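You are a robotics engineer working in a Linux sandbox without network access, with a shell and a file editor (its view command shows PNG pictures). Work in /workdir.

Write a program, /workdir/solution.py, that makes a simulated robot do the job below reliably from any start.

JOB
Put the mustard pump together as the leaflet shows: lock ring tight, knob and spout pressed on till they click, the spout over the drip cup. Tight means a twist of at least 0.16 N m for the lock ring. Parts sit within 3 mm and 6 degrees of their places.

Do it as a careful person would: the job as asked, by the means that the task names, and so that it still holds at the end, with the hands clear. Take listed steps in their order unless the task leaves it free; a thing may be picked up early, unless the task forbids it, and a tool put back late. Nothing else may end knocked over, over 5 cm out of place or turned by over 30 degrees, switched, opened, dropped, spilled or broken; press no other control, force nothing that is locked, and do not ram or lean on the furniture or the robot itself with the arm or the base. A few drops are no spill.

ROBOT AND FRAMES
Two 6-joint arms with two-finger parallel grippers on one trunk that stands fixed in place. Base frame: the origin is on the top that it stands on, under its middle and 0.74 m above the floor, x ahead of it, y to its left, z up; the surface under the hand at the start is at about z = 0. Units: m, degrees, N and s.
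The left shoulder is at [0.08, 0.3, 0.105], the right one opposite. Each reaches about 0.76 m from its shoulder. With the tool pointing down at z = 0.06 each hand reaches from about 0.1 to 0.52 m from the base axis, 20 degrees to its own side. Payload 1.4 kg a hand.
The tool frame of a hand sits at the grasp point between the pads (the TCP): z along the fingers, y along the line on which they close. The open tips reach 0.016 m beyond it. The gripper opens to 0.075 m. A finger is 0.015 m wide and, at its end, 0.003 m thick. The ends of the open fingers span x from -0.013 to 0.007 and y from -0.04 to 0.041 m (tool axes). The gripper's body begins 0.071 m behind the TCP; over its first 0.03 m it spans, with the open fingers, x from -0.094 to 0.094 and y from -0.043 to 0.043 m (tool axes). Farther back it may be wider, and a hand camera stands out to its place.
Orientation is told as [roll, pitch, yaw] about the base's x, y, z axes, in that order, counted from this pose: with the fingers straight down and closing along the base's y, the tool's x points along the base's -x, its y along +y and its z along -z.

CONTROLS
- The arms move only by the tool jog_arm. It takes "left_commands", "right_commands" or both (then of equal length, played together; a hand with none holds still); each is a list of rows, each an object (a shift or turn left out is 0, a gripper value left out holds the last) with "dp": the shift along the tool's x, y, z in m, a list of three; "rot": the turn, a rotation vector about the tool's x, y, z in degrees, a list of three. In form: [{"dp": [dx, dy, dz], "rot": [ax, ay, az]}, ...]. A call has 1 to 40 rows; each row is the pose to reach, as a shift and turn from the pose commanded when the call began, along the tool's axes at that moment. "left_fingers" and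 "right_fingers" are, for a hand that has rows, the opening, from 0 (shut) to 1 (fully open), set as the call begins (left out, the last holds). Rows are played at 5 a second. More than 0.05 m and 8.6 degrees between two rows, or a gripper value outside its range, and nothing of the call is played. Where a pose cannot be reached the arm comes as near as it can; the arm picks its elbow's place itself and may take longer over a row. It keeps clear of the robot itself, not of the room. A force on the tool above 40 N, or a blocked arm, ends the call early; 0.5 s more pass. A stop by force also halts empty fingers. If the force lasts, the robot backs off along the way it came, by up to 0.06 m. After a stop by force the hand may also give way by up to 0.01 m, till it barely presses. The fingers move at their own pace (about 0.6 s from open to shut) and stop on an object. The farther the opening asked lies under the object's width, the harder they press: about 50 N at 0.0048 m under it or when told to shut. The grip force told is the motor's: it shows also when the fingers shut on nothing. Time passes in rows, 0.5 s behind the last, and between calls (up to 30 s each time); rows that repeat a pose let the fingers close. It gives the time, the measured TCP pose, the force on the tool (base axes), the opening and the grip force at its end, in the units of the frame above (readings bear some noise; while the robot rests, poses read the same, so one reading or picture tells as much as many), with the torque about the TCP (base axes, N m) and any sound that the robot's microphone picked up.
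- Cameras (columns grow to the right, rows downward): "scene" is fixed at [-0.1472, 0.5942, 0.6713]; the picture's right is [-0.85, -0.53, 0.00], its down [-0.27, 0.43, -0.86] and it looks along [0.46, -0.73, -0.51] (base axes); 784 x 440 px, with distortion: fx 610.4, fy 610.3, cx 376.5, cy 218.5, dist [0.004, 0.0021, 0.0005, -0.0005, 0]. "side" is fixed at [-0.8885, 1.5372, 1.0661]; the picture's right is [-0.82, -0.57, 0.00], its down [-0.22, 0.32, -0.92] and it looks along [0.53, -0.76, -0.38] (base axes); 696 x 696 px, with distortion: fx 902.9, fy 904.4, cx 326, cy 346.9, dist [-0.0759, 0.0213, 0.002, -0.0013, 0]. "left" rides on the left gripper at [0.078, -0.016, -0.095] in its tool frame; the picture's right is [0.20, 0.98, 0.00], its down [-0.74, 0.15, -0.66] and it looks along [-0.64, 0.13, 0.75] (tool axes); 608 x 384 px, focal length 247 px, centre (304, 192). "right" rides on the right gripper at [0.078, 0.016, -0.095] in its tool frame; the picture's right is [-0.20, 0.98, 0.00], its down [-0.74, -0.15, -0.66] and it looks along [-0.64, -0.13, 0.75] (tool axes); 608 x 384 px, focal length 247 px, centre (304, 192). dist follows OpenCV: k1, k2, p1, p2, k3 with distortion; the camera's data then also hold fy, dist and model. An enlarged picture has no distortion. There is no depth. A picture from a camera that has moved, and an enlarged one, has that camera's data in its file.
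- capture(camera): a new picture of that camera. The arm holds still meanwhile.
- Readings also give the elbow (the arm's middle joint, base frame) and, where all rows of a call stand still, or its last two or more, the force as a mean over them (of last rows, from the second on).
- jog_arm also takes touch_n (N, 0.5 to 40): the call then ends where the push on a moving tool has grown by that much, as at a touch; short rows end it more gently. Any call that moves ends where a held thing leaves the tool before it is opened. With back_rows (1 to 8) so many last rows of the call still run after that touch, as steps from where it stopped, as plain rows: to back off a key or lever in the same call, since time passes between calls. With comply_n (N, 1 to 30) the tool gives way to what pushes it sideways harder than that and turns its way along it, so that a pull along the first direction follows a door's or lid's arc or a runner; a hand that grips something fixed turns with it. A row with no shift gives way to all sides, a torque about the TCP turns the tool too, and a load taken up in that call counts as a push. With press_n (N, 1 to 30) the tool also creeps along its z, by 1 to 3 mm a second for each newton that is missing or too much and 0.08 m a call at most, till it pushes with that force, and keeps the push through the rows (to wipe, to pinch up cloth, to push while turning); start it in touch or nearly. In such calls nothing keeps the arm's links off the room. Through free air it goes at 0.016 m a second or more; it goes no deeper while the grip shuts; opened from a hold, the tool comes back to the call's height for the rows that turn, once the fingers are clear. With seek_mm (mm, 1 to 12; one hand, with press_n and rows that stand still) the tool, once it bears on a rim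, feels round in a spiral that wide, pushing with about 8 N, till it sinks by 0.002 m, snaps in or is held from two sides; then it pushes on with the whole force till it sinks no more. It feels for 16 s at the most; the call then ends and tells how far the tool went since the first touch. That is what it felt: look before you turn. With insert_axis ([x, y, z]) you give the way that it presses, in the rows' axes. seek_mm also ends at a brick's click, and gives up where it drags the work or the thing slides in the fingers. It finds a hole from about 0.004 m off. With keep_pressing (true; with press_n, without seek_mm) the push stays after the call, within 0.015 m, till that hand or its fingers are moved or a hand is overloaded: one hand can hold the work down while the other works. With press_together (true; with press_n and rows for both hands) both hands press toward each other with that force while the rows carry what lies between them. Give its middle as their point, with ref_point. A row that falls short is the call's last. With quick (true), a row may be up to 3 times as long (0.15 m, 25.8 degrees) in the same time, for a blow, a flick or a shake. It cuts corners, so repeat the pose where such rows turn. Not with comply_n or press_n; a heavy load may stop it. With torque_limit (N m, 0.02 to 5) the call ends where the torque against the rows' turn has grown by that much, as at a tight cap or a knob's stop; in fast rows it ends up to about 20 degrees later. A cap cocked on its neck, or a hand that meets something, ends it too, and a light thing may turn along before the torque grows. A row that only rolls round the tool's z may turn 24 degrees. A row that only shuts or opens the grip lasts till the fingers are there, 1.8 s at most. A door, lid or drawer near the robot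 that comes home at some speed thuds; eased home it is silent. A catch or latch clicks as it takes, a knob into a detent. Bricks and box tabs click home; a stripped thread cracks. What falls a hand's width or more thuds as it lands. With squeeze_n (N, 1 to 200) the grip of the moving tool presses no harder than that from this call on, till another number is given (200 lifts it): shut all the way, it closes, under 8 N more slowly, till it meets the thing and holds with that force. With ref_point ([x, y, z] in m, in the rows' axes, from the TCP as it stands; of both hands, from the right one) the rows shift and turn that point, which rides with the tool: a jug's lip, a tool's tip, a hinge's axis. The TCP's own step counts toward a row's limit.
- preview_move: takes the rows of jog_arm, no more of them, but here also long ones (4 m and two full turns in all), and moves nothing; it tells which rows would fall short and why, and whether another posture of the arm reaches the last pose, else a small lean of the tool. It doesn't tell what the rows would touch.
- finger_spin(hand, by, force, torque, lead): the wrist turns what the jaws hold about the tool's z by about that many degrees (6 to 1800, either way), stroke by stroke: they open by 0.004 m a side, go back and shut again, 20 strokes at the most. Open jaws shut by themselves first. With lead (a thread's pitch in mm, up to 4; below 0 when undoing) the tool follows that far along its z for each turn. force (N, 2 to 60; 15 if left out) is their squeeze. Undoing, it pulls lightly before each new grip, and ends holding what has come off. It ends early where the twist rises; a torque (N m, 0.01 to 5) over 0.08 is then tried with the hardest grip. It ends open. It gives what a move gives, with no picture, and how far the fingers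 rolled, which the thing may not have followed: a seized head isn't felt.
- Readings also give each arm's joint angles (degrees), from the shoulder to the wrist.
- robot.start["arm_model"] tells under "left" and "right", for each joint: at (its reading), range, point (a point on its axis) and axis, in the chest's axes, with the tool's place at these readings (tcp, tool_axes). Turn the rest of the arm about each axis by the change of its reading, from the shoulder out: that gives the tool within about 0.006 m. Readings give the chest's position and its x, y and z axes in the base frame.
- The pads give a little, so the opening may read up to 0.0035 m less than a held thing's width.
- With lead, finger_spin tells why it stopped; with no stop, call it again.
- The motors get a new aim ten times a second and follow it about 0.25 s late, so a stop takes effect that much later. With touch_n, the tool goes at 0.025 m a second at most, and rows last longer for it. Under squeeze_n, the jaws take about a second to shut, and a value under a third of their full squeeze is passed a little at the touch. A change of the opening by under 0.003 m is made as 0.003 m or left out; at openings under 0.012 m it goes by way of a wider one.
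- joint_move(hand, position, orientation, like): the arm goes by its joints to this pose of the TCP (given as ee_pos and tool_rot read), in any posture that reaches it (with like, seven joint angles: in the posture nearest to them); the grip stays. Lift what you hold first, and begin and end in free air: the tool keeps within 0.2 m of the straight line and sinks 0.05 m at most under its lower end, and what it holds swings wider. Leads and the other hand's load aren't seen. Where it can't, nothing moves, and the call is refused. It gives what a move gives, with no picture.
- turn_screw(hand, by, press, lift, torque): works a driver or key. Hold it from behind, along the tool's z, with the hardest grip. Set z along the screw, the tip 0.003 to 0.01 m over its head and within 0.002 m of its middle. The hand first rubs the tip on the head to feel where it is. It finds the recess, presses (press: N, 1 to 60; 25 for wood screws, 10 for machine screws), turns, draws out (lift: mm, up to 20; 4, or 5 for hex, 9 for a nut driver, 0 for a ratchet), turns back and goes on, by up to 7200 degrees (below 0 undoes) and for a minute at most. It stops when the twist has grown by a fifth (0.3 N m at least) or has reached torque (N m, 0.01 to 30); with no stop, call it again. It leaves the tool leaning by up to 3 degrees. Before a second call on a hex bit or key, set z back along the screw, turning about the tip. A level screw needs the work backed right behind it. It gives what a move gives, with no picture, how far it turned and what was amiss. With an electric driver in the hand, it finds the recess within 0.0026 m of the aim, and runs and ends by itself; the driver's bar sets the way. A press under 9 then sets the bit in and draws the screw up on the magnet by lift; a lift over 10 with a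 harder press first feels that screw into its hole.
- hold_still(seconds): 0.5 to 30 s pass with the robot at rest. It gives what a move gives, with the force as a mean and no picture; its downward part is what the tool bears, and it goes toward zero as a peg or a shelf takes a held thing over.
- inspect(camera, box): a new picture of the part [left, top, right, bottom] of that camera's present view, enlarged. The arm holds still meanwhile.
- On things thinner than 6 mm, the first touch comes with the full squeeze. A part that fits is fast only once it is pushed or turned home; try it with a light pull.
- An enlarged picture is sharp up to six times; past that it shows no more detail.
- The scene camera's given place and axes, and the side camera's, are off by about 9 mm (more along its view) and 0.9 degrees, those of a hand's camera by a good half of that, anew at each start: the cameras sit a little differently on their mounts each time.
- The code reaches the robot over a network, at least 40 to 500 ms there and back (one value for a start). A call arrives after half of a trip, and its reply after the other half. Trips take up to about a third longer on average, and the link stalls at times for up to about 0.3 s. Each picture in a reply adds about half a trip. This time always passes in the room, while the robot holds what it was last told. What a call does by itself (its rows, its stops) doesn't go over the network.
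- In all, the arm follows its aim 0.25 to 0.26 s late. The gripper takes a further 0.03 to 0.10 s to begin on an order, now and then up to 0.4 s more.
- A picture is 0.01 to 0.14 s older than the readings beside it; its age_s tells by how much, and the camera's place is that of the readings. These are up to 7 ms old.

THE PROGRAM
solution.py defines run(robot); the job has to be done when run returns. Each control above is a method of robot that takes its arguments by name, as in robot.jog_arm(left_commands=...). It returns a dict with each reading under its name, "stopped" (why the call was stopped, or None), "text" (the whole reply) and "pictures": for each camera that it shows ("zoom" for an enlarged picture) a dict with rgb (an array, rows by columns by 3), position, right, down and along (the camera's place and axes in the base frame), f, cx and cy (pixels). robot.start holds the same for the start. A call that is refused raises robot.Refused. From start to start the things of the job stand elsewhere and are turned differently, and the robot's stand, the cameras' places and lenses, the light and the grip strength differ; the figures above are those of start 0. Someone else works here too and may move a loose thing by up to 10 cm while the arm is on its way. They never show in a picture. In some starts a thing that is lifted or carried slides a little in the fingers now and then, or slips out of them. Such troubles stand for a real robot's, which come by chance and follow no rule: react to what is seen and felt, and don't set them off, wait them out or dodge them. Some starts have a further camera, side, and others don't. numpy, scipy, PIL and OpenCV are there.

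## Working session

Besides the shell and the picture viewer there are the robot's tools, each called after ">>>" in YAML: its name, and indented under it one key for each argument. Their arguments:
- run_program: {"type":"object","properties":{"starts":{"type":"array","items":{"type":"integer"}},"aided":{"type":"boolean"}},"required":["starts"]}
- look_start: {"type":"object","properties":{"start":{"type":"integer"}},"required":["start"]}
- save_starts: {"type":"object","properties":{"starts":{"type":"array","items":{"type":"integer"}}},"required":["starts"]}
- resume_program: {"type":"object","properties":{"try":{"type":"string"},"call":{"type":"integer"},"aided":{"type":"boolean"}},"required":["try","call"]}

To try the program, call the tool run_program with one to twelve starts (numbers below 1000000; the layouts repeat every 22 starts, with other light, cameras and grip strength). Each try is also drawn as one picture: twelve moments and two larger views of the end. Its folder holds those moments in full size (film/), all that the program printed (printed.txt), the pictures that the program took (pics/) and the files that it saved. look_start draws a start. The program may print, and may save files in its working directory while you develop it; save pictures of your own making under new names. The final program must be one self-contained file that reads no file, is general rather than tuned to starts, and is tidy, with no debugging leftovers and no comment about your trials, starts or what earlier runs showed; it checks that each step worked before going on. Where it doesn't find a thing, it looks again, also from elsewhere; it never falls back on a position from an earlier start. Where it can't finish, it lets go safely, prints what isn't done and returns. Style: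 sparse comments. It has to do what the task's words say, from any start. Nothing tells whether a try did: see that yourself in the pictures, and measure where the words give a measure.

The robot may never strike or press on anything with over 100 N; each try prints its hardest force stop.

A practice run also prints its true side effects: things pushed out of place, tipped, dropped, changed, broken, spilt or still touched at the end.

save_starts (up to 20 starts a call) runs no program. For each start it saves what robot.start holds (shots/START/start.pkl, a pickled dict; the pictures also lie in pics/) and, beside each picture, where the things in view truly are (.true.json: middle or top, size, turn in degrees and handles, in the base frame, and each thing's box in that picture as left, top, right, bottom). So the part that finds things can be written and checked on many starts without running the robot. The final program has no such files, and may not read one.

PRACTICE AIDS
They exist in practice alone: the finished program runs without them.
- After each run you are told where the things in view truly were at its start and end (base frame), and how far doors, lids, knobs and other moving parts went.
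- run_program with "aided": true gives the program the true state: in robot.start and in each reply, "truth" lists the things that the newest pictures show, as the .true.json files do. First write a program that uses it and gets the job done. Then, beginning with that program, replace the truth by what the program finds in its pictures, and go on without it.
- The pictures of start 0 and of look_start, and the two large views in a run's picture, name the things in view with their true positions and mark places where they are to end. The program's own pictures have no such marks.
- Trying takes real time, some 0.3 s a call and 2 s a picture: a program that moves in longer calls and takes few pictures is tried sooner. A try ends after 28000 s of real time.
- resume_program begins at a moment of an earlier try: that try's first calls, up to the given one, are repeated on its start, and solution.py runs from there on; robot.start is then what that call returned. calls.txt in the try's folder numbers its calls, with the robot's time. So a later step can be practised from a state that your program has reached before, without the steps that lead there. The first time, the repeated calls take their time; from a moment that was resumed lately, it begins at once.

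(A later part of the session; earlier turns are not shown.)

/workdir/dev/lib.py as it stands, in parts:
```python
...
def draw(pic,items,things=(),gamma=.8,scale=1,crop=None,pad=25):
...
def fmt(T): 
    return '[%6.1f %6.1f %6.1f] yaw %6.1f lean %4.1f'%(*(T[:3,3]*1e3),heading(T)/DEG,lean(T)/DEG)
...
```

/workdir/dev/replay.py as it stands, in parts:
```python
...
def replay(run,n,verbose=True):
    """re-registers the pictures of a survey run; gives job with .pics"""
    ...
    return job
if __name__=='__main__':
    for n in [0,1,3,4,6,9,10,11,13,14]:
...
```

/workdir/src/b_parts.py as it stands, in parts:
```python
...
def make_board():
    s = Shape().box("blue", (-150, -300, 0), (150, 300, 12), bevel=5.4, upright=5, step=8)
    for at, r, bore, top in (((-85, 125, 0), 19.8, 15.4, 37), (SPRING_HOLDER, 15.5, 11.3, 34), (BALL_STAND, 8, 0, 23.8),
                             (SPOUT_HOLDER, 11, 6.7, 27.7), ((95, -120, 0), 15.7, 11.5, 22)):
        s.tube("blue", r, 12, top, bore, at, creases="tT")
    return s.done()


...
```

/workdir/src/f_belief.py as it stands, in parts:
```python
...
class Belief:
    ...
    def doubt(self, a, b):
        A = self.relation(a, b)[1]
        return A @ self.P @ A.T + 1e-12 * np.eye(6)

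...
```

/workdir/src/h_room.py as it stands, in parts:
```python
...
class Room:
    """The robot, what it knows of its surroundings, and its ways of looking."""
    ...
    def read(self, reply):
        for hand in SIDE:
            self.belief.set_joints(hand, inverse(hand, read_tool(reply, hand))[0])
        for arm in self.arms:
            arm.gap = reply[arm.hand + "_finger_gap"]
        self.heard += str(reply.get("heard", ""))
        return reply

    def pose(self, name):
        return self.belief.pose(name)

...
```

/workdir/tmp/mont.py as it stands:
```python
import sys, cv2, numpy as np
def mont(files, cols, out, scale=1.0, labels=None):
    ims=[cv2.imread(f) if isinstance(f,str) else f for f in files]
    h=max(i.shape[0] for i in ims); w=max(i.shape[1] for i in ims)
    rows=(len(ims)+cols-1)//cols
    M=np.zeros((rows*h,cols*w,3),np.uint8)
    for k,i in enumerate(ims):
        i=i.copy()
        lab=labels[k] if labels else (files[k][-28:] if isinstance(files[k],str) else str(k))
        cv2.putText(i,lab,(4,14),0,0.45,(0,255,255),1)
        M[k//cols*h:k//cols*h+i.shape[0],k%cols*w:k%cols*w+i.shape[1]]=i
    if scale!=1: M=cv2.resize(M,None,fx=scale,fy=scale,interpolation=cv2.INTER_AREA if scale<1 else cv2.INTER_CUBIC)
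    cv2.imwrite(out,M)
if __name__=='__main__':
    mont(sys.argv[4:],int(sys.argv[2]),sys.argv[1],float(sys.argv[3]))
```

View /workdir/tmp/m.jpg

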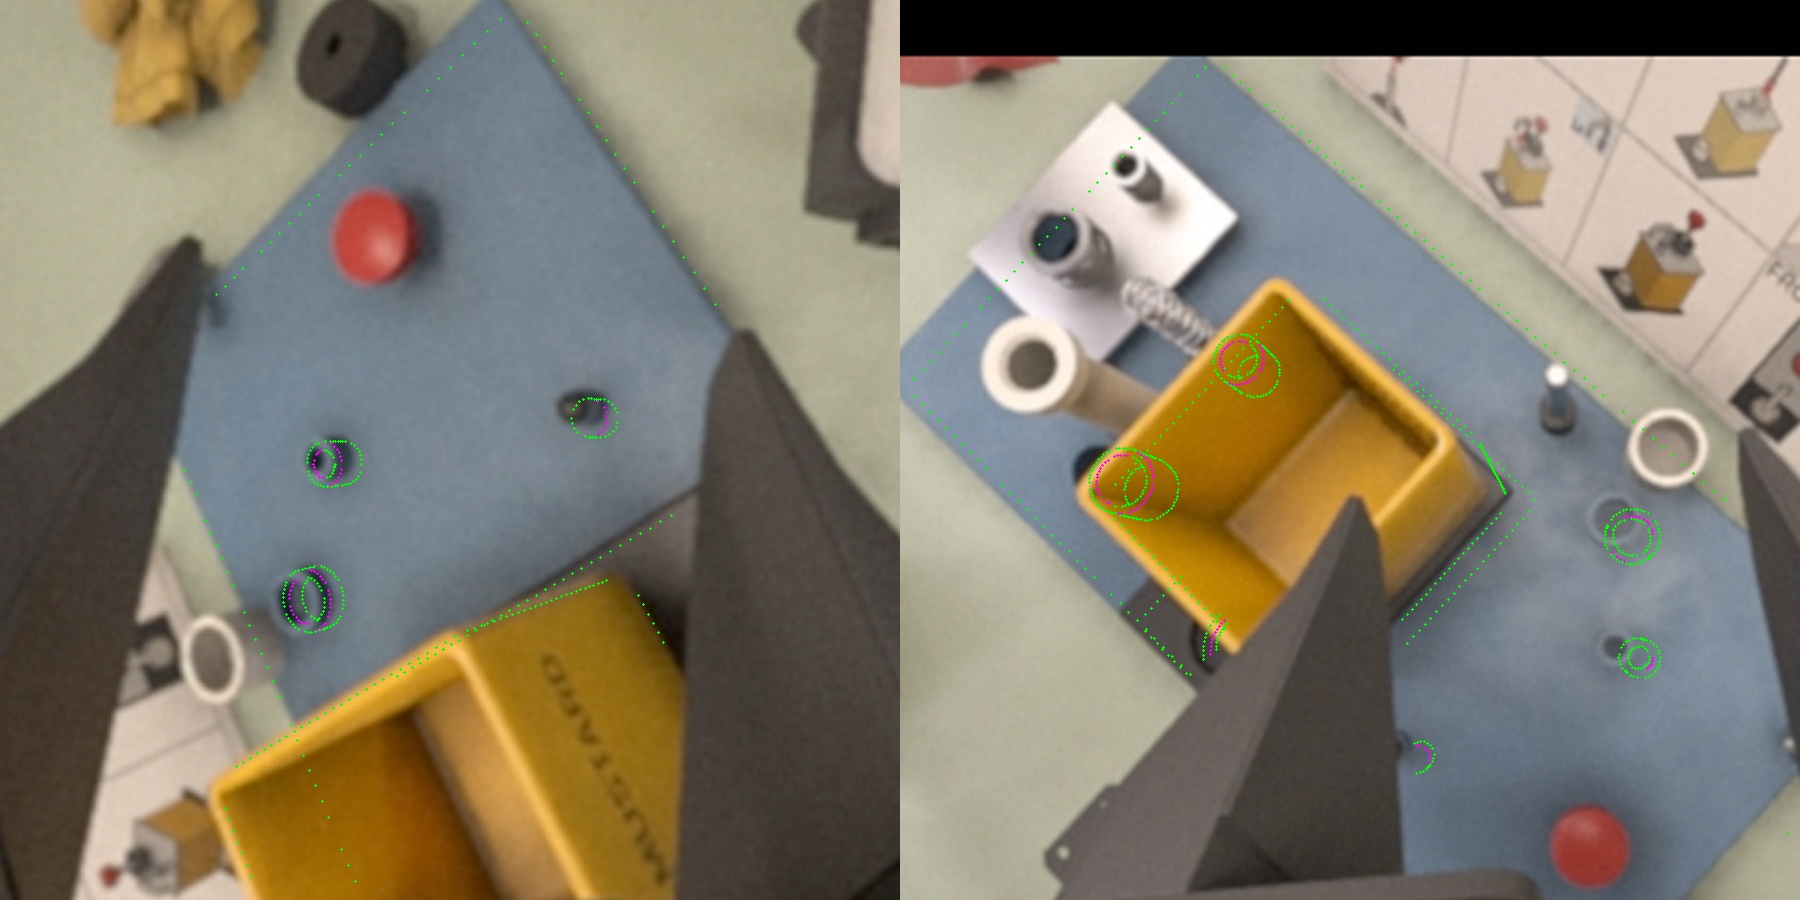

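```bash
cd /workdir; cat > tmp/a.py <<'E'
exec(open('/workdir/dev/replay.py').read().split("if __name__")[0])
JOINT_PLAY*=2
ims=[]
orig=Room.register
def reg(self,pic):
    r=orig(self,pic); ims.append(draw(pic,[(BOARD,self.pose('board')),(WELL,self.pose('well'))],crop=900,pad=5))
    print(pic.camera[0],fmt(self.pose('board')),fmt(inv(self.pose('board'))@self.pose('well')),np.sqrt(np.diag(self.belief.doubt('board','well')))[[0,1,5]]*[1e3,1e3,57],np.sqrt(np.diag(self.belief.doubt(None,'board')))[[0,1,5]]*[1e3,1e3,57]); return r
Room.register=reg
replay('/workdir/runs/027_start9',9); a=[ims[0],ims[1]]; ims.clear()
cv2.imwrite('tmp/m.jpg',np.hstack(a))
E
python tmp/a.py
```

```text
s [ 317.3 -206.5   -0.0] yaw    0.0 lean  0.0 [  -0.7    0.0   12.0] yaw    0.2 lean  0.0 [1.03 1.19 0.62] [10.98 10.89  0.65]
l [ 324.4 -208.7   -0.0] yaw   -0.1 lean  0.0 [  -0.7    0.1   12.0] yaw    0.2 lean  0.0 [1.03 1.19 0.62] [8.63 6.08 0.62]
l [ 341.6 -202.8   -0.0] yaw    0.3 lean  0.0 [  -0.8    0.4   12.0] yaw   -0.0 lean  0.0 [1.02 1.15 0.56] [5.56 3.69 0.57]
l [ 345.4 -204.3   -0.0] yaw    0.3 lean  0.0 [  -0.6    0.0   12.0] yaw   -0.4 lean  0.0 [1.02 1.14 0.54] [5.31 3.56 0.56]
l [ 348.1 -203.9   -0.0] yaw    0.1 lean  0.0 [  -0.5   -0.4   12.0] yaw   -0.2 lean  0.0 [0.75 0.8  0.36] [4.67 3.26 0.54]
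l [ 348.7 -206.9   -0.0] yaw    0.1 lean  0.0 [  -0.8    0.2   12.0] yaw   -0.3 lean  0.0 [0.69 0.76 0.34] [4.63 3.05 0.53]
r [ 348.5 -206.9   -0.0] yaw    0.1 lean  0.0 [  -0.8    0.2   12.0] yaw   -0.3 lean  0.0 [0.68 0.76 0.34] [4.62 3.04 0.53]
r [ 339.1 -211.9    0.0] yaw   -0.9 lean  0.0 [  -1.0    0.6   12.0] yaw   -0.3 lean  0.0 [0.59 0.66 0.28] [3.44 2.44 0.43]
r [ 339.1 -211.9    0.0] yaw   -0.9 lean  0.0 [  -1.0    0.6   12.0] yaw   -0.3 lean  0.0 [0.59 0.66 0.28] [3.44 2.44 0.43]
r [ 333.3 -213.2   -0.0] yaw   -1.4 lean  0.0 [  -0.9    0.6   12.0] yaw   -0.2 lean  0.0 [0.51 0.57 0.24] [2.52 2.05 0.35]
r [ 331.5 -214.1   -0.0] yaw   -1.5 lean  0.0 [  -0.8    0.4   12.0] yaw   -0.2 lean  0.0 [0.49 0.53 0.22] [2.34 1.93 0.35]
9 s0.68/0.69/0.67 l0.00/0.58/0.44 l0.71/0.49/0.72 l0.52/0.37/0.55 l0.56/0.65/0.63 l0.60/0.54/0.51 r!0.47/0.44/0.47 r0.61/0.62/0.62 r!0.48/0.26/0.48 r0.53/0.55/0.55 r0.57/0.64/0.58 [ 6.6  -9.02]
```

View /workdir/tmp/m.jpg

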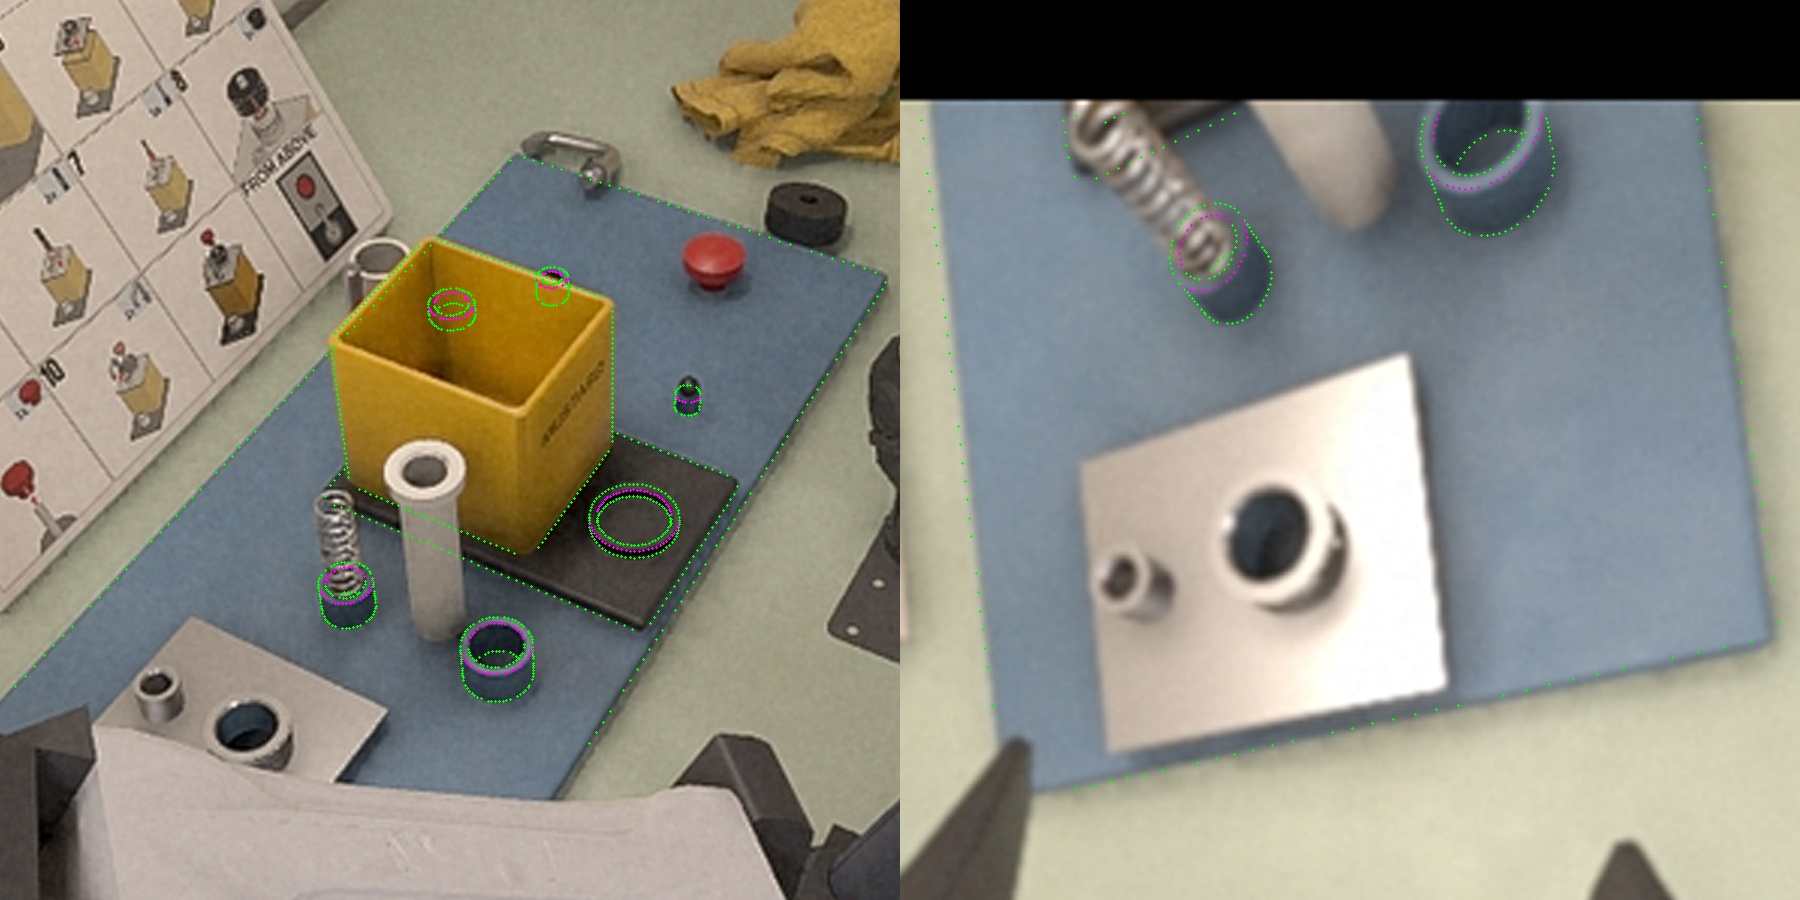

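```bash
cd /workdir; sed -i 's/bevel=5.4, upright=5, step=8)/bevel=5.4, upright=5, step=2)/' src/b_parts.py; sed -i 's/^JOINT_PLAY = .*/JOINT_PLAY = np.array([0.12, 0.2, 0.2, 0.35, 0.35, 0.5]) * DEG/' src/f_belief.py; sed -i '1i import os; os.environ.setdefault("OPENBLAS_NUM_THREADS","1")' dev/lib.py; time python dev/replay.py
```

```text
0 s!0.25/0.25/0.25 l0.75/0.68/0.84 l0.57/0.68/0.58 l0.66/0.69/0.68 l0.78/0.74/0.72 l0.57/0.67/0.57 r0.55/0.43/0.61 r0.85/0.45/0.85 r0.68/0.42/0.69 r0.63/0.67/0.64 r0.63/0.54/0.65 [3.99 5.34]
1 s0.71/0.51/0.71 l0.38/0.78/0.78 l0.66/0.69/0.68 l0.70/0.71/0.71 l0.70/0.70/0.70 l0.71/0.71/0.71 r0.69/0.78/0.72 r0.96/0.78/0.96 r0.66/0.74/0.67 r0.70/0.44/0.72 r0.75/0.75/0.75 [ 0.61 -1.91]
3 s0.61/0.66/0.70 l0.71/0.72/0.68 l0.63/0.53/0.63 l0.61/0.55/0.61 l0.63/0.60/0.64 l0.76/0.81/0.75 r0.00/0.79/0.00 r0.72/0.67/0.74 r0.91/0.69/0.88 r0.62/0.61/0.60 r0.68/0.64/0.68 [ 4.13 -2.17]
4 s0.73/0.64/0.63 l0.00/0.83/0.93 l0.64/0.91/0.60 l0.70/0.69/0.76 l0.66/0.69/0.67 l0.63/0.71/0.62 r0.68/0.70/0.68 r0.69/0.76/0.69 r0.74/0.80/0.68 r0.61/0.83/0.61 r0.58/0.41/0.61 [ 8.5  -0.58]
6 s0.66/0.57/0.60 l0.00/0.56/0.00 l0.00/0.56/0.00 l0.00/0.59/0.00 l0.00/0.62/0.00 l0.65/0.61/0.50 r0.70/0.72/0.75 r0.66/0.63/0.69 r0.68/0.44/0.69 r0.68/0.67/0.68 r0.69/0.65/0.69 [3.97 7.9 ]
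9 s0.68/0.76/0.69 l0.00/0.70/0.48 l0.66/0.52/0.56 l0.43/0.48/0.44 l0.60/0.66/0.62 l0.59/0.66/0.49 r0.48/0.51/0.38 r0.55/0.71/0.59 r0.54/0.57/0.55 r0.53/0.65/0.53 r0.56/0.73/0.57 [ 5.43 -9.18]
10 s0.97/0.67/0.97 l0.00/0.83/0.56 l0.66/0.76/0.69 l0.68/0.72/0.65 l0.70/0.80/0.64 l0.81/0.74/0.83 r0.67/0.78/0.68 r0.56/0.85/0.61 r0.68/0.54/0.68 r0.67/0.54/0.68 r0.67/0.52/0.69 [-12.9   -8.91]
11 s0.93/0.60/0.64 l0.70/0.55/0.62 l0.63/0.70/0.65 l0.66/0.64/0.63 l0.77/0.58/0.77 l0.54/0.53/0.54 r0.57/0.53/0.48 r0.79/0.60/0.85 r0.62/0.49/0.64 r0.64/0.82/0.64 r0.73/0.64/0.76 [4.21 0.  ]
13 s0.74/0.63/0.63 l0.00/0.73/0.53 l0.63/0.66/0.65 l0.70/0.37/0.71 l0.60/0.58/0.61 l0.62/0.62/0.57 r0.73/0.78/0.72 r0.68/0.62/0.70 r0.61/0.77/0.61 r0.88/0.61/0.84 r0.00/0.69/0.00 [-0.5 -0.5]
14 s0.74/0.57/0.72 l0.82/0.76/0.83 l0.63/0.69/0.68 l0.73/0.74/0.74 l0.00/0.76/0.00 l0.60/0.61/0.63 r0.66/0.67/0.70 r0.42/0.60/0.53 r0.64/0.62/0.63 r0.55/0.64/0.56 r0.57/0.57/0.61 [1.4  6.35]
real	0m22.085s
user	0m21.066s
sys	0m0.971s
```

```bash
cd /workdir; ls -la . src dev tmp | head -100; wc -l src/*.py dev/*.py
```

```text
.:
total 44
drwxr-xr-x  9 agent agent 4096 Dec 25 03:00 .
drwxr-xr-x 22 root  root  4096 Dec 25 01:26 ..
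drwxr-xr-x  3 agent agent 4096 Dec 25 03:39 dev
drwxr-xr-x  2 agent agent 4096 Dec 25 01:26 pics
drwxr-xr-x 39 agent agent 4096 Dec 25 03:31 runs
drwxr-xr-x 22 agent agent 4096 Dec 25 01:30 shots
-rw-r--r--  1 agent agent  299 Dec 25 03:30 solution.py
drwxr-xr-x  2 agent agent 4096 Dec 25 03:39 src
drwxr-xr-x  3 agent agent 4096 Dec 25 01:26 start0
drwxr-xr-x  3 agent agent 4096 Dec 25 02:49 tmp

dev:
total 102100
drwxr-xr-x 3 agent agent     4096 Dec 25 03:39 .
drwxr-xr-x 9 agent agent     4096 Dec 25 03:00 ..
drwxr-xr-x 2 agent agent     4096 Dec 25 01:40 __pycache__
-rw-r--r-- 1 agent agent     6618 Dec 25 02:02 ba.py
-rw-r--r-- 1 agent agent     1242 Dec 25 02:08 f1.py
-rw-r--r-- 1 agent agent     2943 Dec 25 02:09 f2.py
-rw-r--r-- 1 agent agent     1875 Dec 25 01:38 fitk.py
-rw-r--r-- 1 agent agent     2528 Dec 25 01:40 k0.py
-rw-r--r-- 1 agent agent      296 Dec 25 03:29 k1.py
-rw-r--r-- 1 agent agent      727 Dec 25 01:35 kin0.py
-rw-r--r-- 1 agent agent     7057 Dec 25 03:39 lib.py
-rw-r--r-- 1 agent agent      474 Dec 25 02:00 m1.py
-rw-r--r-- 1 agent agent      491 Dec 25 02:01 m2.py
-rw-r--r-- 1 agent agent      663 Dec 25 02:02 m3.py
-rw-r--r-- 1 agent agent     1147 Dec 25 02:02 m4.py
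-rw-r--r-- 1 agent agent     1084 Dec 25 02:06 m5.py
-rw-r--r-- 1 agent agent      992 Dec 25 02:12 m6.py
-rw-r--r-- 1 agent agent     3186 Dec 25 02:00 models.py
-rw-r--r-- 1 agent agent     1931 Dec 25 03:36 replay.py
-rw-r--r-- 1 agent agent     3934 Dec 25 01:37 sfm.py
-rw-r--r-- 1 agent agent     3974 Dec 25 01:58 sfm2.py
-rw-r--r-- 1 agent agent  9501487 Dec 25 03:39 sv0.pkl
-rw-r--r-- 1 agent agent 10547143 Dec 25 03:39 sv1.pkl
-rw-r--r-- 1 agent agent 10546870 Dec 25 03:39 sv10.pkl
-rw-r--r-- 1 agent agent 10547162 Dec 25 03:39 sv11.pkl
-rw-r--r-- 1 agent agent 10547142 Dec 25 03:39 sv13.pkl
-rw-r--r-- 1 agent agent 10547132 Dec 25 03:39 sv14.pkl
-rw-r--r-- 1 agent agent 10546839 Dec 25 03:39 sv3.pkl
-rw-r--r-- 1 agent agent 10547162 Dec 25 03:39 sv4.pkl
-rw-r--r-- 1 agent agent 10547122 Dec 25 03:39 sv6.pkl
-rw-r--r-- 1 agent agent 10546739 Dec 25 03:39 sv9.pkl
-rw-r--r-- 1 agent agent      773 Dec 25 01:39 t1.py
-rw-r--r-- 1 agent agent     1152 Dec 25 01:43 t2.py
-rw-r--r-- 1 agent agent     1255 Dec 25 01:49 t3.py
-rw-r--r-- 1 agent agent      311 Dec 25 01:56 t4.py
-rw-r--r-- 1 agent agent      293 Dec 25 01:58 t5.py
-rw-r--r-- 1 agent agent      442 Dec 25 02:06 t6.py
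-rw-r--r-- 1 agent agent      612 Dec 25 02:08 t7.py

src:
total 104
drwxr-xr-x 2 agent agent  4096 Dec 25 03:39 .
drwxr-xr-x 9 agent agent  4096 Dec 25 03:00 ..
-rw-r--r-- 1 agent agent 12697 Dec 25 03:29 a_geom.py
-rw-r--r-- 1 agent agent  5932 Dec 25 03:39 b_parts.py
-rw-r--r-- 1 agent agent  2415 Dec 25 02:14 c_arm.py
-rw-r--r-- 1 agent agent  3254 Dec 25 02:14 d_hand.py
-rw-r--r-- 1 agent agent  8680 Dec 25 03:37 e_see.py
-rw-r--r-- 1 agent agent  2879 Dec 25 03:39 f_belief.py
-rw-r--r-- 1 agent agent 11400 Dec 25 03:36 g_motion.py
-rw-r--r-- 1 agent agent 14303 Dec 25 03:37 h_room.py
-rw-r--r-- 1 agent agent  5808 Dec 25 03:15 j_plan.py
-rw-r--r-- 1 agent agent  9414 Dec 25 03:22 k_job.py

tmp:
total 18464
drwxr-xr-x 3 agent agent    4096 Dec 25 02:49 .
drwxr-xr-x 9 agent agent    4096 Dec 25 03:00 ..
drwxr-xr-x 2 agent agent    4096 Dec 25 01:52 __pycache__
-rw-r--r-- 1 agent agent 1557946 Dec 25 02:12 a.png
-rw-r--r-- 1 agent agent     617 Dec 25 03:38 a.py
-rw-r--r-- 1 agent agent 2077716 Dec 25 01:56 a0.png
-rw-r--r-- 1 agent agent 2129926 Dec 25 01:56 a1.png
-rw-r--r-- 1 agent agent 2040458 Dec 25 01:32 b.png
-rw-r--r-- 1 agent agent    1089 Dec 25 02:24 b.py
-rw-r--r-- 1 agent agent     145 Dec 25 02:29 c.py
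-rw-r--r-- 1 agent agent     585 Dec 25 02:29 d.py
-rw-r--r-- 1 agent agent     410 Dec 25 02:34 e.py
-rw-r--r-- 1 agent agent     219 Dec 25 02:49 f.py
-rwxr-xr-x 1 agent agent     263 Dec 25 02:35 lg.sh
-rw-r--r-- 1 agent agent  311411 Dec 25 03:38 m.jpg
-rw-r--r-- 1 agent agent 3073336 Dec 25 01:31 m1.png
-rw-r--r-- 1 agent agent 3159238 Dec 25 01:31 m2.png
-rw-r--r-- 1 agent agent 4207726 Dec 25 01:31 m3.png
-rw-r--r-- 1 agent agent     799 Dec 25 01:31 mont.py
-rw-r--r-- 1 agent agent  273281 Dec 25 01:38 sfm.pkl
-rw-r--r-- 1 agent agent     758 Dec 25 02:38 sol_main.py
   302 src/a_geom.py
   108 src/b_parts.py
    50 src/c_arm.py
    70 src/d_hand.py
   182 src/e_see.py
    75 src/f_belief.py
   218 src/g_motion.py
   265 src/h_room.py
   121 src/j_plan.py
   190 src/k_job.py
    99 dev/ba.py
    21 dev/f1.py
    46 dev/f2.py
    33 dev/fitk.py
    48 dev/k0.py
     7 dev/k1.py
    18 dev/kin0.py
    98 dev/lib.py
     7 dev/m1.py
     9 dev/m2.py
     8 dev/m3.py
    15 dev/m4.py
    11 dev/m5.py
    12 dev/m6.py
    42 dev/models.py
    36 dev/replay.py
    75 dev/sfm.py
    69 dev/sfm2.py
    17 dev/t1.py
    21 dev/t2.py
    21 dev/t3.py
     5 dev/t4.py
     5 dev/t5.py
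    10 dev/t6.py
     8 dev/t7.py
  2322 total
```

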